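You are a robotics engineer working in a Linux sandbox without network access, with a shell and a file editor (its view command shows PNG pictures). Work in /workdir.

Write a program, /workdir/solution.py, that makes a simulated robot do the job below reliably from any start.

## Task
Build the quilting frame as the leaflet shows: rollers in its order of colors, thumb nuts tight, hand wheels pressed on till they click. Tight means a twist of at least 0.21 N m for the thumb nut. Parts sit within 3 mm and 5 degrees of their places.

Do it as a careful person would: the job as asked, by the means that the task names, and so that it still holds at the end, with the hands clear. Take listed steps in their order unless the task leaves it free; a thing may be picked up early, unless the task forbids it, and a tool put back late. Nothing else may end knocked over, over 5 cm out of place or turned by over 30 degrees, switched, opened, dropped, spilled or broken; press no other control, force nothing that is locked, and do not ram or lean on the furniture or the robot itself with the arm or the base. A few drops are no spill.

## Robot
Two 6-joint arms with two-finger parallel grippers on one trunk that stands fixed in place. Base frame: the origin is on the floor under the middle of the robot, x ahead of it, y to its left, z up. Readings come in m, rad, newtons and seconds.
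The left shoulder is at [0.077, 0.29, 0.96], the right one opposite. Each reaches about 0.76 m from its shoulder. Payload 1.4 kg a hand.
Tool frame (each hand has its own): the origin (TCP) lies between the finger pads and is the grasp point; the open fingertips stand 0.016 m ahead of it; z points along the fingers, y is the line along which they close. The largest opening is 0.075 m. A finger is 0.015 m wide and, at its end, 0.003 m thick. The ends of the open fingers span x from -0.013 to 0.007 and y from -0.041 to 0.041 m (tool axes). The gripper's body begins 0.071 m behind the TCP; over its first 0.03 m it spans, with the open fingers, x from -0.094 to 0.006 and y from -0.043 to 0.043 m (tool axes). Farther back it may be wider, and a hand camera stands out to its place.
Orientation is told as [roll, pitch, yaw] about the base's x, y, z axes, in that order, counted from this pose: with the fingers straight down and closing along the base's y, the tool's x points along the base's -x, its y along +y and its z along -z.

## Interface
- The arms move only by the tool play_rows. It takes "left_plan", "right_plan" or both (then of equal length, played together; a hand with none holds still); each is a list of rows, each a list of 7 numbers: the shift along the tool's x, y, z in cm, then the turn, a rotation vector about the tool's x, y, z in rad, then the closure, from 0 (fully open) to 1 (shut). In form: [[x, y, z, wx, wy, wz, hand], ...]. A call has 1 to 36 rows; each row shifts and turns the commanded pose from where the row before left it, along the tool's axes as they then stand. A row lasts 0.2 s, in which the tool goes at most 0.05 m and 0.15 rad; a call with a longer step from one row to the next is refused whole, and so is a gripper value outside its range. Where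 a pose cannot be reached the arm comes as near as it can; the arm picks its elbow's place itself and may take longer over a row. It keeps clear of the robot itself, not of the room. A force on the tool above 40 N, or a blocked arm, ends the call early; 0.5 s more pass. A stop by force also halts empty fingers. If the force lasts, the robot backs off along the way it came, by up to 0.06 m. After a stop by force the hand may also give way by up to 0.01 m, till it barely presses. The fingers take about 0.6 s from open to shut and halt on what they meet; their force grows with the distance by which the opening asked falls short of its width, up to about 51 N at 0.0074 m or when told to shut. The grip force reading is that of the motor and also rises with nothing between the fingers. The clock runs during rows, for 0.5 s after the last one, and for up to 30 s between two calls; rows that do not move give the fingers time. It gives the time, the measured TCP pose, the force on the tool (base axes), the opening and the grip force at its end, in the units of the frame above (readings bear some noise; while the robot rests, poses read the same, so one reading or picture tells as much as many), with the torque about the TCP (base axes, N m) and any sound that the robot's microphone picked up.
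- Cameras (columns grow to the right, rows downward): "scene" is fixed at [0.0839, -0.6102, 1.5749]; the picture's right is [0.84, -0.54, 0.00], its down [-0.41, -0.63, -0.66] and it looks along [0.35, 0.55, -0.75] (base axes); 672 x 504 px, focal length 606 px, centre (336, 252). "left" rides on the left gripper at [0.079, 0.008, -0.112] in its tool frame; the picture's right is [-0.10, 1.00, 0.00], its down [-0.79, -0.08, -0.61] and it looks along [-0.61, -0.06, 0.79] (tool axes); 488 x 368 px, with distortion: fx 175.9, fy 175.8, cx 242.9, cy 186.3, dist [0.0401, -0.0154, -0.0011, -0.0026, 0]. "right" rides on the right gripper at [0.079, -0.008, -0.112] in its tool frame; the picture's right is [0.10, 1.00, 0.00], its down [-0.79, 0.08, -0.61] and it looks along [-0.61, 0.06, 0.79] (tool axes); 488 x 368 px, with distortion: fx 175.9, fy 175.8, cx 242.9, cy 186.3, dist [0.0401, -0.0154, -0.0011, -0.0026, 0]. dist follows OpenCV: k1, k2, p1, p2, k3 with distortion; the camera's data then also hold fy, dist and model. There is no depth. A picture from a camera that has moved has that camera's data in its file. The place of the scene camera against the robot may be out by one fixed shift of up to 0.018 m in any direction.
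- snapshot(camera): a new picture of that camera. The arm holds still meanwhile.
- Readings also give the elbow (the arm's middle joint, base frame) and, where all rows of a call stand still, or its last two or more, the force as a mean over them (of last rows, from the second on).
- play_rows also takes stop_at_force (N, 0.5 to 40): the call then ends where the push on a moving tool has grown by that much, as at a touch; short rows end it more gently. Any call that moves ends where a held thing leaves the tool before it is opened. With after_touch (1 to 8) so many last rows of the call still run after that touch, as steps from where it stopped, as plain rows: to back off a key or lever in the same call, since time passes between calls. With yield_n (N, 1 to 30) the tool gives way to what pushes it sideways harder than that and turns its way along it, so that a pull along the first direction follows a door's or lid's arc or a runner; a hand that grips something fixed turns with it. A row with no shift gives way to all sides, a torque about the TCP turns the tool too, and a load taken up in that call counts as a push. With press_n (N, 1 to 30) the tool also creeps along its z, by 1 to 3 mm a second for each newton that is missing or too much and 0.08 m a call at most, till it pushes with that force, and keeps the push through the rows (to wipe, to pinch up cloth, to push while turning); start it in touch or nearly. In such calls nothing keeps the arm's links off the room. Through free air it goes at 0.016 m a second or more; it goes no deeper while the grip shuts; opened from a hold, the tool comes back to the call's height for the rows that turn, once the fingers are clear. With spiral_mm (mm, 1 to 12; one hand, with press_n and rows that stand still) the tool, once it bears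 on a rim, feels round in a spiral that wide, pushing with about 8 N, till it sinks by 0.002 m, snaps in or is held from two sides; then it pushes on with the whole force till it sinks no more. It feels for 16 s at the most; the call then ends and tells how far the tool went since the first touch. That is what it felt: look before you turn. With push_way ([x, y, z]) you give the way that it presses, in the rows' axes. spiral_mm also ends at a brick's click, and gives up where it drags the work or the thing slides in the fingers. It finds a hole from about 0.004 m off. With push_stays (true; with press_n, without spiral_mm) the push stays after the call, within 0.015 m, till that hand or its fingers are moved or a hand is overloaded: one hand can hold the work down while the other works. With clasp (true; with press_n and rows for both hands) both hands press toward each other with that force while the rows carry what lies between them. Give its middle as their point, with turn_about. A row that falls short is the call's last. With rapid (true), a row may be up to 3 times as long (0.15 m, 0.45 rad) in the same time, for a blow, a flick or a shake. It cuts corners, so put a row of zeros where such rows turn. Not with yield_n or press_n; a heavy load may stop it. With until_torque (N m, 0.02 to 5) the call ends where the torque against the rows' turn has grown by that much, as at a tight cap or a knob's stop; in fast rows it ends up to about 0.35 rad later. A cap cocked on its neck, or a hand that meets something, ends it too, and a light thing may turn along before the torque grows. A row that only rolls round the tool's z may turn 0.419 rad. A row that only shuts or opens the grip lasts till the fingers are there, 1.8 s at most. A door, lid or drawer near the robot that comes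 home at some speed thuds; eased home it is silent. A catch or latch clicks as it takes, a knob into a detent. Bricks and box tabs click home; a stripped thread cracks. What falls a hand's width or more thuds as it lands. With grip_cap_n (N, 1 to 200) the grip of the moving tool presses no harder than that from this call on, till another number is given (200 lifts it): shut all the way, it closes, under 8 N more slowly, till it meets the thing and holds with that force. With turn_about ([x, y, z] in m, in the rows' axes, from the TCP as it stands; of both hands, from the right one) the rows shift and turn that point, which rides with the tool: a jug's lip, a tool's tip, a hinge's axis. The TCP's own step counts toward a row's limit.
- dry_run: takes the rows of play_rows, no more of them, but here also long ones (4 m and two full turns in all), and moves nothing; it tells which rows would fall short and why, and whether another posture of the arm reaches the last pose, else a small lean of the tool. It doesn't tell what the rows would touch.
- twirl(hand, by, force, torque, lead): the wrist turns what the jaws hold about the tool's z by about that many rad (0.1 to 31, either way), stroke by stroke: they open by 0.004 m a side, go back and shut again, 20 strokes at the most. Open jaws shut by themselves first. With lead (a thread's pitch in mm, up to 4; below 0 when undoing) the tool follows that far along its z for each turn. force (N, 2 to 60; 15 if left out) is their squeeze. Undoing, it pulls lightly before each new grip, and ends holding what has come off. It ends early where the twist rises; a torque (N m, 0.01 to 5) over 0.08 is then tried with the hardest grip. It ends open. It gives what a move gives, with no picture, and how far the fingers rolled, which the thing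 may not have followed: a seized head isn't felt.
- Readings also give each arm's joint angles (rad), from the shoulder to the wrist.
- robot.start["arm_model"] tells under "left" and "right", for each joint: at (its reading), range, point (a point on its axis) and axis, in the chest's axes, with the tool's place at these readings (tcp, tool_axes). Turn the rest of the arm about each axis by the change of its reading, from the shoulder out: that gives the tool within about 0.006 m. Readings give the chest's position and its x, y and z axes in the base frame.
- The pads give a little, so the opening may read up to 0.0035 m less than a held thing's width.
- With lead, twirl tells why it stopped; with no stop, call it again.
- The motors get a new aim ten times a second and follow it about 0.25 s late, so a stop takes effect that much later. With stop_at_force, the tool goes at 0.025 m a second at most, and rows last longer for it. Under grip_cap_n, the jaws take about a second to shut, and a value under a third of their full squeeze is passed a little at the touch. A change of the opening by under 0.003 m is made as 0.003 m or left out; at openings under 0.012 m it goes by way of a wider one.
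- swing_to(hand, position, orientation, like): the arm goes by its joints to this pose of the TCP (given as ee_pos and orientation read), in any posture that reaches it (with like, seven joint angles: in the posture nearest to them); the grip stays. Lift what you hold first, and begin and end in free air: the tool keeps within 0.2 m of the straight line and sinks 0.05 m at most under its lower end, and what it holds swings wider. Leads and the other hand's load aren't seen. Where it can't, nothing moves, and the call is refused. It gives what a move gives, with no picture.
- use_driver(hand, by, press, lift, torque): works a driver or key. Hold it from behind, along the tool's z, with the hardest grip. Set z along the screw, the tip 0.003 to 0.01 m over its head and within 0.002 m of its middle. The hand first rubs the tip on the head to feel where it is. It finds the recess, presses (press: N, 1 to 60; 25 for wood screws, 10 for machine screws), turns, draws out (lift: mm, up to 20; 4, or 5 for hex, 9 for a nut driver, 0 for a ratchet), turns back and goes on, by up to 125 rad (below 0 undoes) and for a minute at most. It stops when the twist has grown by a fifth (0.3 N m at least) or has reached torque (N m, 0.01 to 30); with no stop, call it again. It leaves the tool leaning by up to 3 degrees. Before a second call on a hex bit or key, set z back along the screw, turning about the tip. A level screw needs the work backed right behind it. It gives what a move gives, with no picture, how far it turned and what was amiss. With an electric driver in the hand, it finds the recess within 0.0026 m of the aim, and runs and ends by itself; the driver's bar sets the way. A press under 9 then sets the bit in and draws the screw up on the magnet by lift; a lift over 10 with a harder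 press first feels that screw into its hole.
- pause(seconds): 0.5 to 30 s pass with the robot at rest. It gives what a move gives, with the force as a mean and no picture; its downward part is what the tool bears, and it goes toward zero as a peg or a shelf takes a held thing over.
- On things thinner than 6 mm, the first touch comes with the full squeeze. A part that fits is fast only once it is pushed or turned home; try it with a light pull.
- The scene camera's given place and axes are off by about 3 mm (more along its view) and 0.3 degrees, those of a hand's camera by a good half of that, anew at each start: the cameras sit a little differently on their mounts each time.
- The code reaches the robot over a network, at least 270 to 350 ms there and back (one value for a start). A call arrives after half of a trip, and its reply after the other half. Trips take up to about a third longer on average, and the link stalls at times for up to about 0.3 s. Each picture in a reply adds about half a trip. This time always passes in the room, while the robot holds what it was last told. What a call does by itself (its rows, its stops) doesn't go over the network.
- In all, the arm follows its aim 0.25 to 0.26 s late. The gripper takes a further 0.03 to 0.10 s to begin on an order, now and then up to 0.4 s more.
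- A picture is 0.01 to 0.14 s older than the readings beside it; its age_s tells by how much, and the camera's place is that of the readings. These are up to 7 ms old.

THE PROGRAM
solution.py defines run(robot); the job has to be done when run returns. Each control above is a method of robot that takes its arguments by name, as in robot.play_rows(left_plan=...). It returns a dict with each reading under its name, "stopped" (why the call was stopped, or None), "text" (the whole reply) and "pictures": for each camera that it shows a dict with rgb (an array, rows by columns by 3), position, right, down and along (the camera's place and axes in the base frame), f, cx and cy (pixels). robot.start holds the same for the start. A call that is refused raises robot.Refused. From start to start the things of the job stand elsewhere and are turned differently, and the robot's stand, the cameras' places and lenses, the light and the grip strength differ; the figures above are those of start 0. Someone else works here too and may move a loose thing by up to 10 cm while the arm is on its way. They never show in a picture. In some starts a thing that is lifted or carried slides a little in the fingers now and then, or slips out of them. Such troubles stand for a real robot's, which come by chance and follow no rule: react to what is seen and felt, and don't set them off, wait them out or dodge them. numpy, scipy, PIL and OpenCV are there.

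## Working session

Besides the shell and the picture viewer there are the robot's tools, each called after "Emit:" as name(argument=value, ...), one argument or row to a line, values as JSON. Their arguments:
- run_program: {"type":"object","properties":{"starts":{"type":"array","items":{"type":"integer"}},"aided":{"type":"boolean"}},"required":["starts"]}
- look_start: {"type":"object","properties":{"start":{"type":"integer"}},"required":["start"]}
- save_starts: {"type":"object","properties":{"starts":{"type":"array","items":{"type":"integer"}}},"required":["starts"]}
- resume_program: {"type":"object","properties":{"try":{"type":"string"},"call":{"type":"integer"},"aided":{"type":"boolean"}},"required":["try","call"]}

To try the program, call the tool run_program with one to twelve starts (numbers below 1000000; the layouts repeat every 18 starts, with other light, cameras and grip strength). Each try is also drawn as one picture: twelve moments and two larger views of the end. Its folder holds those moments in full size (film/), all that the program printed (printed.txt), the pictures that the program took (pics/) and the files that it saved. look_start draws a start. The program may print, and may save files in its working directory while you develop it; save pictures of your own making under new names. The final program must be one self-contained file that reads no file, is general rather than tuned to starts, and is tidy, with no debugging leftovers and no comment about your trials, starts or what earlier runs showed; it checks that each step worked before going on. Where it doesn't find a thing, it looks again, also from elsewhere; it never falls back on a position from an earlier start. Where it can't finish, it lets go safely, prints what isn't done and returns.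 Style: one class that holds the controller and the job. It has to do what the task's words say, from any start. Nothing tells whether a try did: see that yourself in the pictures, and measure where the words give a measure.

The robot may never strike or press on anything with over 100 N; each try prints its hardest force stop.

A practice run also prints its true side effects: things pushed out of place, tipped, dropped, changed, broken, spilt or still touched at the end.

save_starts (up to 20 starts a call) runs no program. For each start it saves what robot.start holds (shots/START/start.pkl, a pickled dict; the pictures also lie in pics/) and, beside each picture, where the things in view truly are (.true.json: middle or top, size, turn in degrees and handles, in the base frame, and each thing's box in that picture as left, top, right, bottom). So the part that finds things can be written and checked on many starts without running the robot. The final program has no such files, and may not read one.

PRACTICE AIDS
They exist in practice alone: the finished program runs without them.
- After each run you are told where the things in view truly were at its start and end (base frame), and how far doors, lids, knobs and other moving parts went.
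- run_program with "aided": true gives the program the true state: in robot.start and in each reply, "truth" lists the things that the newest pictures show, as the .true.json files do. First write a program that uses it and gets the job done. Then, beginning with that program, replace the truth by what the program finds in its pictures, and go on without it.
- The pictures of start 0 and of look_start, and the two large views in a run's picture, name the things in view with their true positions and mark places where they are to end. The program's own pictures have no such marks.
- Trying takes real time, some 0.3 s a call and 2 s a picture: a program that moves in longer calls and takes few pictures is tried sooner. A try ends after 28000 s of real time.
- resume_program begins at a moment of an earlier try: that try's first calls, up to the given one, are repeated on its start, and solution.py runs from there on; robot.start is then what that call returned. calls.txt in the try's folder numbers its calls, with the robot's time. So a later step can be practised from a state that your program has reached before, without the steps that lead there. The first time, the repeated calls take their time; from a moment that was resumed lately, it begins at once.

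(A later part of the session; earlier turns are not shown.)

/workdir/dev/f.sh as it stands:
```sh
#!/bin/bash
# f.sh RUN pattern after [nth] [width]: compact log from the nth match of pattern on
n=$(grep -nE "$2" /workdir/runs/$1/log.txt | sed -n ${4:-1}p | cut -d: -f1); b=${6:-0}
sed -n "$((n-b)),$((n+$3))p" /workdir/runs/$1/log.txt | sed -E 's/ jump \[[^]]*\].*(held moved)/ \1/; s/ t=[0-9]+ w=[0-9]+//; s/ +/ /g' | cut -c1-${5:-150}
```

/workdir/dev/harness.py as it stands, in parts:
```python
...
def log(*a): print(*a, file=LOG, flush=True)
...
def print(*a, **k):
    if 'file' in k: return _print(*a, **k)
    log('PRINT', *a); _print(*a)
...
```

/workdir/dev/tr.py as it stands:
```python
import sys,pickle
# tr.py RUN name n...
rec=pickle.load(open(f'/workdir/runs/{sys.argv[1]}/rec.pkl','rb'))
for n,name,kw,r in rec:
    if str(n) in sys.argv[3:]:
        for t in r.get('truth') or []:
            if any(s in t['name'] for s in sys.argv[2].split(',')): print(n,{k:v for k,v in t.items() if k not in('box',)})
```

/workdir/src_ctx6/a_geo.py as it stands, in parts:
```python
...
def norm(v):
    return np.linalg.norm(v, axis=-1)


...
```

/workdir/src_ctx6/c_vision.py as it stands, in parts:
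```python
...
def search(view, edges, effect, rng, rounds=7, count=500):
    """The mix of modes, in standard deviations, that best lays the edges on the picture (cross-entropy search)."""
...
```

```bash
cd /workdir && grep -vE "look" runs/025_start14/log.txt | sed -E 's/ w=[0-9]+//; s/ +/ /g' | cut -c1-700 | head -90
```

```text
[345 t=733] TAKE washer [0.49 0.459 0.755] left merit 0.99 [-0. 0. 12.] tilt 0
[349 t=747] steer l err [ 1.3 1.6 0.1 0.3 -0.2 0.1] F [-4.7, -1.2, 1.3] z 37.1
[351 t=750] steer l err [ 0.8 0.4 0.2 0.4 -0.5 0.1] F [0.0, -0.1, 1.5] z 32.2
[352 t=752] steer l err [ 0.8 -0.2 1.4 0.2 -0.1 -0.1] F [0.1, 0.1, 2.0] z 28.4
[353 t=753] jaws [('l', 0, 0.0194, 59.8)]
[355 t=756] truth washer belief-true [10.1 0.1 0.8] yaw -30.8 [0.48, 0.459, 0.821] -7.0 0 [0.82, 0.822]
[355 t=756] CHECKPOINT held
[358 t=765] steer l err [ 0.6 -1.5 -0.5 -0.2 -0.1 -0.4] F [6.4, -4.0, 0.0] z 128.8
[359 t=766] steer l err [ 1.1 -1.1 0.7 -0.3 -0.2 -0.3] F [2.2, -2.1, 0.1] z 125.0
[360 t=769] steer l err [ 2.4 -0.6 -0.8 -0.3 -0.3 -0.1] F [-6.3, 4.1, -0.9] z 119.4
[361 t=769] MISS (3, 0) [ 5.911 -0.312 21.253]
 !! 362 play_rows stopped in row 5 (left hand): it sank and bears again, or is held from two sides; the commanded pose is now the measured one {}
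[362 t=785] SPIRAL t: 785.1
left_ee_pos: [0.4172, 0.0806, 0.8435]
left_orientation: [-0.035, -0.047, -0.479]
left_ft_force: [0.4, 0.3, 2.7]
left_mean force: [0.22, -0.25, 5.4]
left_wrist_torque: [0.03, -0.07, 0.02]
left_opening: 0.0192
left_gripper_force: 60.1
left_joint angles: [0.532, 0.785, 0.0, 1.271, 1.037, 1.538, 0.056]
left_elbow: [0.2379, 0.1949, 1.1471]
right_ee_pos: [0.2712, -0.3017, 0.9745]
right_orientation: [-0.04, -0.152, 0.0]
right_ft_force: [0.4, -0.3, 0.6]
right_mean force: [0.11, 0.18, -0.01]
right_wrist_torque: [0.01, 0.01, -0.03]
right_opening: 0.03
right_gripper_force: 0.1
right_joint angles: [0.023, -0.204, 0.0, 2.016, 1.18, 1.614, 0.023]
right_elbow: [0.026, -0.3009, 1.2178]
left joints allow a turn about the tool's z of: [2.094, -2.094]
the left tool went since the first touch: [-0.0037, 0.0022, -0.015]
chest position: [0.0, -0.0, 0.9598]
chest axes: [[1.0, 0.0, 0.0001], [0.0, 1.0, 0.0], [-0.0001, 0.0, 1.0]]
stopped in row 5 (left hand): it sank and bears again, or is held from two sides; the commanded pose is now the measured one
[362 t=785] AT [0.635 1.725 3.711]
[363 t=785] truth washer belief-true [11.5 -0.8 0.3] yaw -29.8 [0.417, 0.084, 0.831] -6.0 1 [0.83, 0.832]
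[363 t=785] AT [0.48 1.796 3.297]
[363 t=785] truth base belief-true [12. -0.6 -0.1] yaw -10.5 [0.489, -0.033, 0.792] -101.0 0 [0.74, 0.845]
[366 t=791] steer l err [ 0.2 -0.5 -2.4 -0. -0.1 -0.1] F [4.8, -2.7, 0.0] z 127.0
[367 t=793] steer l err [ 0.5 -0.5 -2. -0.1 -0.2 -0.2] F [-5.7, 3.8, -0.8] z 122.4
[368 t=795] steer l err [-0.7 0.9 -0.9 0.4 0.1 -0.2] F [-1.4, -0.4, 2.3] z 119.5
[369 t=795] MISS (0, 3) [-1.395 4.062 20.097]
 !! 370 play_rows stopped in row 5 (left hand): it sank and bears again, or is held from two sides; the commanded pose is now the measured one {}
[370 t=808] SPIRAL t: 808.1
left_ee_pos: [0.4153, 0.0759, 0.8434]
left_orientation: [0.022, -0.007, -0.513]
left_ft_force: [0.2, 0.5, 3.3]
left_mean force: [-0.84, 0.81, 5.0]
left_wrist_torque: [-0.04, 0.03, 0.0]
left_opening: 0.0192
left_gripper_force: 59.6
left_joint angles: [0.565, 0.836, 0.0, 1.187, 1.112, 1.593, 0.054]
left_elbow: [0.242, 0.184, 1.1368]
right_ee_pos: [0.2711, -0.3016, 0.9744]
right_orientation: [-0.04, -0.152, 0.0]
right_ft_force: [0.0, -0.2, -0.1]
right_mean force: [0.1, -0.06, 0.01]
right_wrist_torque: [0.01, 0.02, 0.02]
right_opening: 0.03
right_gripper_force: 0.1
right_joint angles: [0.023, -0.204, 0.0, 2.016, 1.18, 1.614, 0.023]
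right_elbow: [0.026, -0.3009, 1.2178]
left joints allow a turn about the tool's z of: [2.094, -2.094]
the left tool went since the first touch: [0.0012, -0.005, -0.0147]
chest position: [0.0, -0.0, 0.9598]
chest axes: [[1.0, 0.0, 0.0], [0.0, 1.0, 0.0], [0.0, 0.0, 1.0]]
stopped in row 5 (left hand): it sank and bears again, or is held from two sides; the commanded pose is now the measured one
[370 t=808] AT [ 0.107 -0.241 3.95 ]
[371 t=808] truth washer belief-true [11.5 -0.9 0.6] yaw -31.5 [0.417, 0.082, 0.831] -8.0 3 [0.83, 0.833]
[371 t=808] AT [ 0.596 -0.481 3.611]
[371 t=808] truth base belief-true [12.1 -0.6 -0.1] yaw -10.5 [0.489, -0.033, 0.792] -101.0 0 [0.74, 0.845]
[374 t=814] steer l err [-0.5 -1. -0.7 -0.4 0.1 -0.2] F [5.9, -4.0, 0.3] z 129.2
[375 t=816] steer l err [ 0.5 -1.2 -0. -0.5 -0.2 -0.2] F [-2.8, 0.2, 1.2] z 124.9
[376 t=818] steer l err [ 0.5 -0.9 0.1 -0.5 -0.2 -0.2] F [-0.2, 0.3, 2.8] z 121.0
[377 t=818] MISS (-3, 0) [-2.08 -0.9 22.314]
 !! 378 play_rows stopped in row 5 (left hand): it sank and bears again, or is held from two sides; the commanded pose is now the measured one {}
[378 t=826] SPIRAL t: 826.4
left_ee_pos: [0.4161, 0.0792, 0.843]
left_orientation: [-0.022, -0.037, -0.487]
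left_ft_force: [-0.8, -0.1, 3.5]
left_mean force: [-0.31, -0.2, 4.37]
left_wrist_torque: [0.07, -0.01, -0.01]
left_opening: 0.0192
left_gripper_force: 60.0
left_joint angles: [0.541, 0.796, 0.0, 1.255, 1.054, 1.55, 0.054]
left_elbow: [0.2389, 0.1918, 1.145]
right_ee_pos: [0.2711, -0.3016, 0.9744]
right_orientation: [-0.04, -0.152, 0.0]
```

```bash
cd /workdir && grep -E "MISS|AT |first touch|!!|truth|SPIRAL" runs/025_start14/log.txt | sed -E 's/ w=[0-9]+//; s/ +/ /g' | cut -c1-170 | tail -34
```

```text
[371 t=808] AT [ 0.596 -0.481 3.611]
[371 t=808] truth base belief-true [12.1 -0.6 -0.1] yaw -10.5 [0.489, -0.033, 0.792] -101.0 0 [0.74, 0.845]
[377 t=818] MISS (-3, 0) [-2.08 -0.9 22.314]
 !! 378 play_rows stopped in row 5 (left hand): it sank and bears again, or is held from two sides; the commanded pose is now the measured one {}
[378 t=826] SPIRAL t: 826.4
the left tool went since the first touch: [0.0021, 0.001, -0.015]
[378 t=826] AT [-0.284 0.857 2.883]
[379 t=826] truth washer belief-true [11.2 -0.7 -0.2] yaw -30.3 [0.417, 0.083, 0.831] -7.0 1 [0.83, 0.832]
[379 t=826] AT [-0.15 0.48 2.775]
[379 t=826] truth base belief-true [12.2 -0.6 -0.1] yaw -10.6 [0.489, -0.033, 0.792] -101.0 0 [0.74, 0.845]
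[385 t=836] MISS (0, -3) [ 1.234 -3.518 22.969]
 !! 386 play_rows stopped in row 5 (left hand): it sank and bears again, or is held from two sides; the commanded pose is now the measured one {}
[386 t=856] SPIRAL t: 856.5
the left tool went since the first touch: [0.0007, 0.003, -0.0149]
[386 t=856] AT [ 1.478 -0.474 2.848]
[387 t=856] truth washer belief-true [11.7 -0.6 -0.6] yaw -31.3 [0.418, 0.082, 0.831] -9.0 2 [0.83, 0.833]
[387 t=856] AT [ 1.439 -0.225 2.42 ]
[387 t=856] truth base belief-true [12.3 -0.5 -0.1] yaw -10.6 [0.489, -0.033, 0.792] -101.0 0 [0.74, 0.845]
[393 t=866] MISS (3, 3) [ 2.391 2.987 20.971]
 !! 394 play_rows stopped in row 5 (left hand): it sank and bears again, or is held from two sides; the commanded pose is now the measured one {}
[394 t=882] SPIRAL t: 881.5
the left tool went since the first touch: [-0.0028, -0.0033, -0.0147]
[394 t=882] AT [-0.208 -0.608 2.649]
[395 t=882] truth washer belief-true [11.5 -0.6 -0.4] yaw -30.4 [0.417, 0.082, 0.831] -8.0 2 [0.83, 0.833]
[395 t=882] AT [ 0.203 -0.429 2.558]
[395 t=882] truth base belief-true [12.3 -0.5 -0.1] yaw -10.7 [0.489, -0.033, 0.792] -101.0 0 [0.74, 0.845]
[401 t=892] MISS (0, 0) [ 0.888 -0.088 22.432]
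 !! 402 play_rows stopped in row 5 (left hand): it sank and bears again, or is held from two sides; the commanded pose is now the measured one {}
[402 t=906] SPIRAL t: 905.9
the left tool went since the first touch: [0.0026, -0.0026, -0.0147]
[402 t=906] AT [ 0.63 -1.26 2.639]
[403 t=906] truth washer belief-true [12.1 -0.9 -0.4] yaw -31.4 [0.417, 0.082, 0.831] -9.0 2 [0.83, 0.833]
[403 t=906] AT [ 0.757 -0.703 2.624]
[403 t=906] truth base belief-true [12.3 -0.5 -0.1] yaw -10.7 [0.489, -0.033, 0.792] -101.0 0 [0.74, 0.845]
```

```bash
cd /workdir && for s in 0 13 8; do echo == $s; grep -E "STROKES|stroke|PRINT|CHECKPOINT k1[0-9]|SLIDE|SEATED nut" runs/024_start$s/log.txt | sed -E 's/ w=[0-9]+//; s/ +/ /g' | cut -c1-110 | head -48; done
```

```text
== 0
[79 t=185] SLIDE (array([ 0.518, -0.059]), -24) [0.71]
[208 t=453] SLIDE (array([ 0.488, -0.039]), -9) [0.5]
[370 t=767] CHECKPOINT k10
[396 t=816] CHECKPOINT k11
[423 t=871] SEATED nut out 0.5 match 0.67 shown 46
[423 t=871] STROKES left span 110 tilt 55
[433 t=901] stroke turned 1.89 left 5.70 False [0.09, 0.36, 0.11]
[437 t=912] stroke turned 1.87 left 5.40 False [-0.18, 0.43, 0.16]
[441 t=924] stroke turned 1.87 left 5.10 False [0.0, 0.5, 0.16]
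PRINT Mishap: a nut does not follow the fingers.
[447 t=936] STROKES left span 110 tilt 55
PRINT Mishap: the nut has moved.
[449 t=938] STROKES left span 100 tilt 55
[458 t=955] stroke turned 1.71 left 4.83 False [-0.05, 0.35, 0.11]
[462 t=966] stroke turned 1.71 left 4.56 False [-0.16, 0.4, 0.1]
[466 t=978] stroke turned 1.71 left 4.29 False [-0.07, 0.4, 0.11]
[470 t=989] stroke turned 1.71 left 4.01 False [-0.03, 0.37, 0.14]
[474 t=1000] stroke turned 1.71 left 3.74 False [-0.05, 0.51, 0.14]
[478 t=1011] stroke turned 1.70 left 3.47 False [-0.07, 0.48, 0.16]
[482 t=1022] stroke turned 1.70 left 3.20 False [-0.06, 0.48, 0.11]
[486 t=1033] stroke turned 1.69 left 2.93 False [-0.1, 0.5, 0.13]
[490 t=1044] stroke turned 1.69 left 2.66 False [-0.1, 0.48, 0.16]
[494 t=1055] stroke turned 1.69 left 2.39 False [-0.13, 0.48, 0.17]
PRINT Mishap: a nut does not follow the fingers.
[498 t=1065] STROKES left span 100 tilt 55
PRINT Mishap: a nut does not follow the fingers.
[507 t=1080] STROKES left span 100 tilt 55
PRINT Mishap: the nut has moved.
[509 t=1082] STROKES left span 90 tilt 55
[518 t=1099] stroke turned 1.53 left 2.15 False [-0.1, 0.25, 0.17]
[522 t=1110] stroke turned 1.53 left 1.91 False [-0.09, 0.2, 0.15]
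[526 t=1120] stroke turned 1.53 left 1.66 False [-0.11, 0.33, 0.15]
[530 t=1131] stroke turned 1.52 left 1.42 False [-0.07, 0.15, 0.16]
[534 t=1141] stroke turned 1.52 left 1.18 False [-0.13, 0.22, 0.16]
[538 t=1152] stroke turned 1.51 left 0.94 False [-0.16, 0.32, 0.18]
[542 t=1162] stroke turned 1.51 left 0.70 False [-0.19, 0.27, 0.18]
[546 t=1173] stroke turned 1.51 left 0.46 False [-0.19, 0.34, 0.22]
PRINT Mishap: a nut does not follow the fingers.
[552 t=1184] STROKES left span 90 tilt 55
PRINT Mishap: the nut has moved.
PRINT Giving up: the nut has moved.
PRINT Not done: nut, nut, nut, nut, wheel, wheel, wheel.
== 13
[79 t=185] SLIDE (array([ 0.521, -0.013]), -19) [0.76]
[189 t=398] SLIDE (array([ 0.506, -0.013]), -10) [0.52]
PRINT The washer catches on its way in.
PRINT The washer catches on its way in.
PRINT The washer catches on its way in.
[384 t=758] CHECKPOINT k10
[410 t=807] CHECKPOINT k11
[437 t=861] SEATED nut out 0.2 match 0.81 shown 43
[437 t=861] STROKES left span 110 tilt 55
[447 t=890] stroke turned 1.88 left 5.70 False [0.0, 0.39, 0.11]
[451 t=902] stroke turned 1.88 left 5.40 False [-0.11, 0.47, 0.1]
[455 t=914] stroke turned 1.88 left 5.10 False [-0.12, 0.55, 0.14]
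PRINT Mishap: a nut does not follow the fingers.
[459 t=924] STROKES left span 110 tilt 55
PRINT Mishap: the nut has moved.
[461 t=926] STROKES left span 100 tilt 50
[470 t=943] stroke turned 1.72 left 4.83 False [-0.18, 0.32, 0.11]
[474 t=954] stroke turned 1.72 left 4.55 False [-0.18, 0.36, 0.1]
[478 t=966] stroke turned 1.72 left 4.28 False [-0.17, 0.39, 0.11]
[482 t=978] stroke turned 1.71 left 4.01 False [-0.16, 0.46, 0.13]
[486 t=989] stroke turned 1.72 left 3.74 False [-0.19, 0.36, 0.11]
[490 t=1001] stroke turned 1.72 left 3.46 False [-0.13, 0.27, 0.09]
[494 t=1013] stroke turned 1.71 left 3.19 False [-0.13, 0.32, 0.13]
[498 t=1024] stroke turned 1.70 left 2.92 False [-0.12, 0.47, 0.11]
[502 t=1035] stroke turned 1.69 left 2.65 False [-0.12, 0.48, 0.18]
PRINT Mishap: a nut does not follow the fingers.
[506 t=1045] STROKES left span 100 tilt 50
PRINT Mishap: the nut has moved.
[508 t=1047] STROKES left span 90 tilt 50
[517 t=1064] stroke turned 1.53 left 2.41 False [-0.05, 0.25, 0.12]
[521 t=1074] stroke turned 1.53 left 2.16 False [-0.15, 0.23, 0.09]
[525 t=1085] stroke turned 1.52 left 1.92 False [-0.14, 0.42, 0.12]
[529 t=1096] stroke turned 1.52 left 1.68 False [-0.17, 0.52, 0.12]
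[533 t=1106] stroke turned 1.51 left 1.44 False [-0.13, 0.43, 0.18]
[537 t=1118] stroke turned 1.53 left 1.19 False [0.07, -0.06, 0.03]
PRINT Mishap: a nut does not follow the fingers.
[541 t=1126] STROKES left span 90 tilt 50
PRINT Mishap: a nut does not follow the fingers.
[550 t=1141] STROKES left span 90 tilt 50
PRINT Mishap: a nut does not follow the fingers.
PRINT Giving up: a nut does not follow the fingers.
PRINT Not done: nut, nut, nut, nut, wheel, wheel, wheel.
== 8
[79 t=192] SLIDE (array([ 0.524, -0.034]), -19) [0.77]
[189 t=419] SLIDE (array([ 0.465, -0.013]), -1) [0.56]
PRINT The rail catches on its way in.
[368 t=772] CHECKPOINT k10
PRINT The washer catches on its way in.
[405 t=838] CHECKPOINT k11
PRINT Mishap: the nut is no longer in its place.
[444 t=924] SEATED nut out 0.4 match 0.69 shown 38
[444 t=924] STROKES left span 130 tilt 45
[454 t=954] stroke turned 2.23 left 5.64 False [-0.06, 0.55, 0.1]
[458 t=967] stroke turned 2.22 left 5.29 False [0.01, 0.68, 0.11]
[462 t=980] stroke turned 2.22 left 4.94 False [0.0, 0.83, 0.17]
[466 t=993] stroke turned 2.21 left 4.59 False [0.06, 0.96, 0.15]
[470 t=1006] stroke turned 2.21 left 4.23 False [0.0, 0.58, 0.14]
[474 t=1019] stroke turned 2.22 left 3.88 False [0.02, 0.62, 0.14]
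[478 t=1032] stroke turned 2.23 left 3.52 False [0.11, 0.23, 0.12]
[482 t=1045] stroke turned 2.21 left 3.17 False [0.03, 0.96, 0.21]
[486 t=1058] stroke turned 2.23 left 2.82 False [0.03, 0.45, 0.1]
[490 t=1071] stroke turned 2.21 left 2.47 False [-0.11, 0.9, 0.16]
[494 t=1084] stroke turned 2.23 left 2.11 False [0.05, 0.19, 0.14]
[498 t=1096] stroke turned 2.20 left 1.76 False [-0.04, 1.09, 0.19]
PRINT Mishap: a nut does not follow the fingers.
[504 t=1110] STROKES left span 130 tilt 45
PRINT Mishap: the nut has moved.
[506 t=1113] STROKES left span 120 tilt 40
[515 t=1132] stroke turned 2.07 left 1.43 False [0.21, 0.52, 0.08]
[519 t=1144] stroke turned 2.06 left 1.11 False [-0.04, 0.45, 0.1]
[523 t=1156] stroke turned 2.06 left 0.78 False [0.06, 0.55, 0.09]
[527 t=1169] stroke turned 2.05 left 0.45 False [-0.08, 0.68, 0.11]
[531 t=1185] stroke turned 2.06 left 0.12 False [-0.05, 0.5, 0.05]
[535 t=1200] stroke turned 2.07 left -0.21 False [-0.11, 0.42, 0.09]
[539 t=1216] stroke turned 2.07 left -0.53 False [-0.12, 0.39, 0.09]
[543 t=1232] stroke turned 2.07 left -0.86 False [-0.07, 0.29, 0.06]
[547 t=1248] stroke turned 2.07 left -1.19 False [-0.12, 0.38, 0.11]
[551 t=1264] stroke turned 2.07 left -1.52 False [-0.17, 0.32, 0.04]
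[555 t=1280] stroke turned 2.06 left -1.85 False [0.02, 0.35, 0.19]
[559 t=1291] stroke turned 0.25 left -1.89 True [-0.27, -0.55, -0.34]
[563 t=1298] stroke turned 0.04 left -1.90 True [-0.14, -0.46, -0.39]
[566 t=1302] CHECKPOINT k12
[593 t=1360] SEATED nut out 0.2 match 0.75 shown 45
[593 t=1360] STROKES right span 130 tilt 40
[602 t=1381] stroke turned 2.24 left 5.64 False [-0.31, 0.5, 0.11]
[606 t=1394] stroke turned 2.23 left 5.29 False [-0.4, 0.69, 0.13]
[610 t=1408] stroke turned 2.23 left 4.93 False [-0.34, 0.51, 0.15]
[614 t=1422] stroke turned 2.24 left 4.58 False [-0.2, 0.22, 0.09]
[618 t=1435] stroke turned 2.23 left 4.22 False [-0.29, 0.55, 0.12]
[622 t=1449] stroke turned 2.23 left 3.87 False [-0.45, 0.63, 0.14]
[626 t=1461] stroke turned 2.24 left 3.51 False [-0.2, 0.5, 0.09]
```

```bash
cd /workdir && dev/f.sh 024_start10 'PUT orange' 52 1 200 | tail -34; python3 dev/tr.py 024_start10 orange 156 157 158 159 160 161 162 163 164 165 166 167 168
```

```text
[153] look 153 left held moved [ 0.002 -0.111 0.237 -0.21 0.003 0.051]
[154] steer l err [-0.7 0.1 0.1 -0.1 0.1 0. ] F [-4.3, 2.0, 2.0] z 81.7
[155] steer l err [-0.4 0.1 -0.1 -0. 0.1 0.1] F [-1.7, 2.8, 1.4] z 76.5
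[156] steer l err [-0.6 -0.1 -0.6 -0. 0. -0.1] F [-1.2, 3.2, 1.8] z 72.0
[157] steer l err [ 0. -0.8 0.9 0.2 0. -0.3] F [-3.4, 3.7, 2.6] z 71.5
[158] look 158 left held moved [-0.009 -0.068 -0.016 -0.548 0.048 0.052]
[158] truth orange belief-true [ 2.2 8. -0.1] yaw 73.2 [0.473, -0.028, 0.807] -17.0 90 [0.79, 0.825]
[159] jaws [('l', 0.035, 0.0347, 0.1)]
[161] look 161 left jump [-0.625 0.406 -0.353 0.083 0.15 -0.053] ba8/303 or2/95 bl8/9 ch5/73 ch3/59 cr6/31 wh9/8 wh9/14
[164] look 164 right jump [-1.089 -1.084 1.421 -0.105 -0.397 -0.217] ba9/238 or7/99 bl6/72 ch6/124 ch1/33 cr7/29 wh8/61 st7/20 wh8/13 wh9/17 wa7/5 wa6/5 wa6/4 wa6/4
[166] look 166 right jump [-0.544 -0.701 -0.185 0.08 -0.022 -0.149] ba9/242 or2/101 bl7/54 ch7/90 ch1/158 cr6/48 wh7/46 st8/12 wh9/15 wh9/21 wa5/4 wa8/4
PRINT Mishap: the orange does not sit in its place.
[166] CHECKPOINT lost166
[172] look 168 right jump [ 0.175 -0.214 0.944 0.193 -0.042 -0.146] ba9/276 bl8/82 ch6/113 ch4/135 ra10/78 ra10/112 cr7/63 wh8/100 st8/52 wh9/31 wh10/14 wh9/26 nu9/19 wa5/10 wa6/8 wa7/7 wa6/7
[172] look 170 right jump [-1.476 0.021 0.679 -0.006 -0.079 -0.016] ba8/214 bl8/65 ch6/99 ch2/216 cr6/33 wh7/60 st6/23 wh9/15 wh9/12 wa6/4 wa6/6 wa6/6 wa1/4
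[172] look 172 scene jump [ 0.002 -0.071 0.168 -0.002 0.004 0.001] ba7/79 bl5/24 ch7/23 ch7/72 ra10/102 ra10/101 cr6/23 nu8/23 nu8/21 nu8/25 nu8/23
[186] look 174 right jump [-0.866 0.553 -0.41 0.023 -0.177 0.095] ba6/122 ch8/65 ch7/148 ra8/70 ra10/134 cr7/4 wh10/8 nu8/32 nu8/16 nu7/24 nu7/24
[186] look 176 right jump [-0.958 0.169 -0.84 -0.003 -0.145 0.094] ba8/205 bl9/18 ch7/135 ch6/185 ra10/121 ra10/134 cr8/30 wh9/11 nu9/37 nu7/37 nu8/28
[186] look 178 right jump [-0.22 0.886 0.097 0.036 0.027 0.033] ba8/240 bl7/69 ch7/120 ch3/192 ra9/18 ra10/83 cr7/37 wh7/81 st8/28 wh8/18 wh9/29 nu9/29 wa6/7 wa7/6 wa6/5
[186] look 181 left jump [-0.541 1.675 -0.236 -0.109 -0.098 0.029] ba9/325 bl9/111 ch6/98 ch5/189 ra8/53 ra8/58 cr8/155 wh6/121 st8/107 wh9/51 wh9/29 nu7/12 nu8/14 wa6/14 wa5/19 wa5/13
[186] look 183 left jump [ 0.631 0.341 -0.819 0.04 0.057 -0.065] ba7/227 bl9/111 ch5/180 cr8/169 wh8/109 st6/57 wh9/44 wh9/22 wh9/54 wa6/19 wa6/15 wa5/12
[186] look 185 left jump [ 0.508 0.928 0.513 -0.024 -0.066 0.121] ba2/27 bl9/127 ch4/3 cr8/136 wh7/119 st9/128 wh8/38 wh5/8 wa9/30 wa8/21 wa7/18 wa5/12
[186] look 186 scene jump [ 0.031 -0.033 0.206 -0.002 0.007 -0.001] ba7/76 bl5/23 ch7/22 ch7/69 ra10/101 ra10/101 cr6/24 nu8/24 nu8/21 nu9/25 nu8/24
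[201] look 189 right jump [-0.314 0.446 -0.024 0.041 -0.167 -0.015] ba6/122 ch9/63 ch7/144 ra8/69 ra10/132 cr8/4 wh10/8 nu7/31 nu9/15 nu7/28 nu7/24
[201] look 191 right jump [-0.226 1.31 0.429 -0.123 -0.087 0.031] ba8/184 bl5/33 ch5/50 ch7/163 ra9/93 ra9/100 cr8/26 wh9/35 st7/13 wh8/10 wh9/21 nu8/28 nu8/47 wa7/5 wa6/4
[201] look 193 right jump [-0.374 0.605 -0.316 0.081 0.057 0.101] ba8/240 bl7/69 ch7/124 ch3/193 ra9/7 ra10/74 cr7/37 wh7/77 st8/26 wh8/18 wh9/29 nu9/29 wa6/7 wa6/7 wa7/5
[201] look 196 left jump [-0.911 1.637 -0.226 -0.072 -0.011 0.085] ba8/243 bl10/109 ch5/121 ch6/168 ra8/59 ra8/86 cr8/206 wh5/88 st9/62 wh9/34 nu6/17 nu8/13 wa6/9
[201] look 198 left jump [ 0.581 0.258 -0.764 -0.007 -0.018 0.084] ba7/231 bl9/109 ch5/183 cr8/165 wh8/110 st6/58 wh9/43 wh9/21 wh9/53 wa7/19 wa6/15 wa5/12
[201] look 200 left jump [0.165 0.438 0.307 0.014 0.02 0.115] ba3/80 bl9/119 ch5/78 cr8/166 wh7/111 st9/144 wh9/38 wh8/22 wh8/31 wa9/30 wa8/22 wa8/17 wa5/12
[201] look 201 scene jump [ 0.025 -0.033 0.196 -0.002 0.007 -0.001] ba7/76 bl6/22 ch8/21 ch8/67 ra10/102 ra10/101 cr6/23 nu8/24 nu8/21 nu9/25 nu8/24
[201] FIND orange (array([0.549, 0.296, 0.753]), array([-0., 0., 1.])) ['0.53/0.59', '0.22/0.27', '0.08/0.14', '0.04/0.09']
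[201] truth orange belief-true [ 67. 319.1 -63.5] yaw -175.2 [0.48, -0.029, 0.816] -20.0 92 [0.794, 0.837]
[201] PUT orange [-0.058 0. 0.067]
PRINT Mishap: the orange lies where no hand can take it.
156 {'name': 'orange roller', 'centre': [0.473, -0.028, 0.808], 'size': [0.025, 0.025, 0.238], 'yaw': -17.0, 'tilt': 90, 'foot_top_z': [0.791, 0.825]}
157 {'name': 'orange roller', 'centre': [0.473, -0.028, 0.808], 'size': [0.025, 0.025, 0.238], 'yaw': -17.0, 'tilt': 90, 'foot_top_z': [0.79, 0.825]}
158 {'name': 'orange roller', 'centre': [0.473, -0.028, 0.807], 'size': [0.025, 0.025, 0.238], 'yaw': -17.0, 'tilt': 90, 'foot_top_z': [0.79, 0.825]}
159 {'name': 'orange roller', 'centre': [0.473, -0.028, 0.806], 'size': [0.025, 0.025, 0.238], 'yaw': -17.0, 'tilt': 90, 'foot_top_z': [0.789, 0.824]}
160 {'name': 'orange roller', 'centre': [0.48, -0.029, 0.816], 'size': [0.025, 0.025, 0.238], 'yaw': -20.0, 'tilt': 92, 'foot_top_z': [0.794, 0.837]}
161 {'name': 'orange roller', 'centre': [0.48, -0.029, 0.816], 'size': [0.025, 0.025, 0.238], 'yaw': -20.0, 'tilt': 92, 'foot_top_z': [0.794, 0.837]}
162 {'name': 'orange roller', 'centre': [0.48, -0.029, 0.816], 'size': [0.025, 0.025, 0.238], 'yaw': -20.0, 'tilt': 92, 'foot_top_z': [0.794, 0.837]}
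163 {'name': 'orange roller', 'centre': [0.48, -0.029, 0.816], 'size': [0.025, 0.025, 0.238], 'yaw': -20.0, 'tilt': 92, 'foot_top_z': [0.794, 0.837]}
164 {'name': 'orange roller', 'centre': [0.48, -0.029, 0.816], 'size': [0.025, 0.025, 0.238], 'yaw': -20.0, 'tilt': 92, 'foot_top_z': [0.794, 0.837]}
165 {'name': 'orange roller', 'centre': [0.48, -0.029, 0.816], 'size': [0.025, 0.025, 0.238], 'yaw': -20.0, 'tilt': 92, 'foot_top_z': [0.794, 0.837]}
166 {'name': 'orange roller', 'centre': [0.48, -0.029, 0.816], 'size': [0.025, 0.025, 0.238], 'yaw': -20.0, 'tilt': 92, 'foot_top_z': [0.794, 0.837]}
167 {'name': 'orange roller', 'centre': [0.48, -0.029, 0.816], 'size': [0.025, 0.025, 0.238], 'yaw': -20.0, 'tilt': 92, 'foot_top_z': [0.794, 0.837]}
168 {'name': 'orange roller', 'centre': [0.48, -0.029, 0.816], 'size': [0.025, 0.025, 0.238], 'yaw': -20.0, 'tilt': 92, 'foot_top_z': [0.794, 0.837]}
```

```bash
cd /workdir && sed -n 155,170p runs/024_start10/calls.txt | cut -c1-260
```

```text
155 417.0 s play_rows
156 419.0 s play_rows
157 420.6 s play_rows
158 421.0 s snapshot
159 422.9 s play_rows
160 425.3 s play_rows
161 425.6 s snapshot
162 433.1 s play_rows
163 438.8 s play_rows
164 439.2 s snapshot
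165 442.0 s play_rows
166 442.4 s snapshot
167 445.9 s play_rows
168 446.3 s snapshot
169 450.1 s play_rows
170 450.4 s snapshot
```

```bash
cd /workdir && for d in runs/0{0[8-9],1,2}*; do [ -f $d/log.txt ] || continue; n=$(grep -c "TAKE" $d/log.txt); echo "$(basename $d) takes=$n $(grep -E '!!' $d/log.txt | grep -vE 'torque|sank' | sed -E 's/ +/ /g; s/stopped in row//; s/play_rows//' | cut -c1-90 | head -4 | tr '\n' '|')"; done | cut -c1-330; python3 - <<'E'
import re,glob,numpy as np
for f in sorted(glob.glob('/workdir/runs/0[12]*/log.txt')):
    last=''
    for l in open(f):
        if 'TAKE' in l: last=l.split('TAKE')[1].split()[0]; k=0
        m=re.search(r'^\[(\d+).*held moved \[([^\]]*)\]',l)
        if m and last:
            k+=1; v=np.array(m.group(2).split(),float)
            if np.linalg.norm(v[:3])>2.2 or np.linalg.norm(v[3:])>3.5: print(f.split('/')[-2],m.group(1),last,k,v.round(1))
E
```

```text
008_start0 takes=0 
009_start11 takes=0 
010_start18 takes=0 
010_start19 takes=0 
010_start24 takes=0 
010_start27 takes=0 
010_start28 takes=0 
010_start30 takes=0 
010_start35 takes=0 
011_start0 takes=0 
012_start0 takes=0 
013_start0 takes=1  !! 28   7 (right hand): the held thing left the tool; the commanded pose is now the measu|
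014_start2 takes=11 
014_start4 takes=5 
015_start2 takes=1 
016_start2 takes=0  !! 2   1 (right hand): the force on the tool changed by as much as was asked; the command|
017_start2 takes=0 
018_start2 takes=0 
019_start2 takes=1  !! 367 twirl the arm has no room for the strokes {}| !! 370 twirl the arm has no room for the strokes {}| !! 373 twirl the arm has no room for the strokes {}| !! 376 twirl the arm has no room for the strokes {}|
020_start2 takes=0  !! 414   33 (right hand): the held thing left the tool; the commanded pose is now the mea| !! 420   22 (right hand): the held thing left the tool; the commanded pose is now the mea| !! 427   16 (right hand): the held thing left the tool; the commanded pose is now the mea| !! 446   35 (right hand): the held th
021_start2 takes=0 
022_start2 takes=4  !! 404  None {'heard': 'snap'}| !! 406   5 (right hand): the force on the tool passed its limit at 42 N (the readings are| !! 408   10 (right hand): the force on the tool passed its limit at 42 N (the readings ar| !! 410   10 (right hand): the force on the tool passed its limit at 44 N (the readings ar|
023_start1 takes=10  !! 398   27 (right hand): the arm was blocked (arm near the robot's body); the commanded |
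023_start3 takes=15  !! 426   24 (right hand): the force on the tool passed its limit at 40 N (the readings ar|
023_start5 takes=12 
023_start6 takes=13 
024_start0 takes=13 
024_start10 takes=3 
024_start12 takes=2  !! 57   6 (right hand): the held thing left the tool; the commanded pose is now the measu|
024_start13 takes=12  !! 537   14 (left hand): the held thing left the tool; the commanded pose is now the meas|
024_start14 takes=13 
024_start8 takes=14 
025_start14 takes=1 
023_start5 313 washer 6 [ 0.7  8.3  0.2  4.2 -0.3 -0.2]
023_start5 323 washer 9 [-0.5 -5.7 -2.1  5.3 -0.4 -0.3]
023_start6 310 washer 5 [ 0.7 11.5 -1.3 -3.7  0.3  0.2]
023_start6 315 washer 8 [ 0.4  4.2  0.3 -0.1  0.   0. ]
024_start0 189 blue 1 [-0.2  0.2  3.   0.1  0.2 -0. ]
024_start13 368 washer 2 [-0.5 -1.7 -0.1  5.9 -0.4 -0.3]
024_start14 244 rail 2 [-0.3  0.   3.5 -0.4  0.   0.1]
024_start14 355 washer 2 [ 0.6  3.4  1.   1.5 -0.1 -0. ]
```

```bash
cd /workdir && grep -nE "PRINT|FIND|STROKES" runs/024_start8/log.txt | sed -E 's/ w=[0-9]+//; s/ +/ /g' | cut -c1-150 | tail -22; dev/f.sh 024_start8 'finds no free way' 3 1 200 14; python3 dev/tr.py 024_start8 base 444 454 470 490 504 563 593 610 640 660 680 700
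```

```text
433:[418 t=872] FIND nut (array([ 0.6 , -0.357, 0.74 ]), array([-0., -0., 1.])) ['0.69/1.02', '0.62/0.90', '0.59/0.87', '0.53/0.85']
462:[444 t=924] STROKES left span 130 tilt 45
505:PRINT Mishap: a nut does not follow the fingers.
507:[504 t=1110] STROKES left span 130 tilt 45
509:PRINT Mishap: the nut has moved.
510:[506 t=1113] STROKES left span 120 tilt 40
586:[593 t=1360] STROKES right span 130 tilt 40
648:PRINT Mishap: a nut does not follow the fingers.
649:[676 t=1630] STROKES right span 130 tilt 40
650:PRINT Mishap: the right arm finds no free way.
651:[676 t=1630] STROKES right span 130 tilt 40
652:PRINT Mishap: the right arm finds no free way.
653:[676 t=1630] STROKES right span 130 tilt 40
654:PRINT Mishap: the right arm finds no free way.
655:[676 t=1630] STROKES right span 130 tilt 40
656:PRINT Mishap: the right arm finds no free way.
657:[676 t=1630] STROKES right span 130 tilt 40
658:PRINT Mishap: the right arm finds no free way.
659:[676 t=1630] STROKES right span 130 tilt 40
660:PRINT Mishap: the right arm finds no free way.
661:PRINT Giving up: the right arm finds no free way.
662:PRINT Not done: nut, nut, nut, wheel, wheel, wheel.
[659] jaws [('r', 0.0406, 0.0403, 0.0)]
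[661] jaws [('r', 0, 0.0269, 52.8)]
[663] stroke turned 2.25 left 0.30 False [-0.16, 0.27, 0.09]
[664] jaws [('r', 0.0406, 0.0409, 0.0)]
[666] jaws [('r', 0, 0.0269, 52.1)]
[668] stroke turned 2.26 left -0.06 False [0.03, 0.15, 0.08]
[669] jaws [('r', 0.0406, 0.0409, 0.0)]
[671] jaws [('r', 0, 0.0252, 52.3)]
 !! 672 play_rows stopped in row 30 (right hand): the torque grew by the amount asked; the commanded pose is now the measured one {}
[672] stroke turned 1.77 left -0.34 True [-0.02, 0.28, -0.42]
[673] jaws [('r', 0.0406, 0.0403, 0.0)]
[675] jaws [('r', 0, 0.0, 37.0)]
PRINT Mishap: a nut does not follow the fingers.
[676] STROKES right span 130 tilt 40
PRINT Mishap: the right arm finds no free way.
[676] STROKES right span 130 tilt 40
PRINT Mishap: the right arm finds no free way.
[676] STROKES right span 130 tilt 40
444 {'name': 'frame base', 'centre': [0.473, -0.006, 0.792], 'size': [0.25, 0.225, 0.105], 'yaw': -90.0, 'tilt': 0, 'foot_top_z': [0.74, 0.845]}
454 {'name': 'frame base', 'centre': [0.476, -0.003, 0.793], 'size': [0.25, 0.225, 0.105], 'yaw': -91.0, 'tilt': 0, 'foot_top_z': [0.74, 0.845]}
470 {'name': 'frame base', 'centre': [0.478, 0.001, 0.792], 'size': [0.25, 0.225, 0.105], 'yaw': -92.0, 'tilt': 0, 'foot_top_z': [0.74, 0.845]}
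490 {'name': 'frame base', 'centre': [0.479, 0.002, 0.793], 'size': [0.25, 0.225, 0.105], 'yaw': -93.0, 'tilt': 0, 'foot_top_z': [0.74, 0.845]}
504 {'name': 'frame base', 'centre': [0.479, 0.004, 0.792], 'size': [0.25, 0.225, 0.105], 'yaw': -92.0, 'tilt': 0, 'foot_top_z': [0.74, 0.845]}
563 {'name': 'frame base', 'centre': [0.481, 0.008, 0.792], 'size': [0.25, 0.225, 0.105], 'yaw': -92.0, 'tilt': 0, 'foot_top_z': [0.74, 0.845]}
593 {'name': 'frame base', 'centre': [0.48, 0.008, 0.792], 'size': [0.25, 0.225, 0.105], 'yaw': -92.0, 'tilt': 0, 'foot_top_z': [0.74, 0.845]}
610 {'name': 'frame base', 'centre': [0.482, 0.007, 0.792], 'size': [0.25, 0.225, 0.105], 'yaw': -91.0, 'tilt': 0, 'foot_top_z': [0.74, 0.845]}
640 {'name': 'frame base', 'centre': [0.483, 0.002, 0.792], 'size': [0.25, 0.225, 0.105], 'yaw': -92.0, 'tilt': 0, 'foot_top_z': [0.74, 0.845]}
660 {'name': 'frame base', 'centre': [0.483, 0.001, 0.792], 'size': [0.25, 0.225, 0.105], 'yaw': -92.0, 'tilt': 0, 'foot_top_z': [0.74, 0.845]}
```

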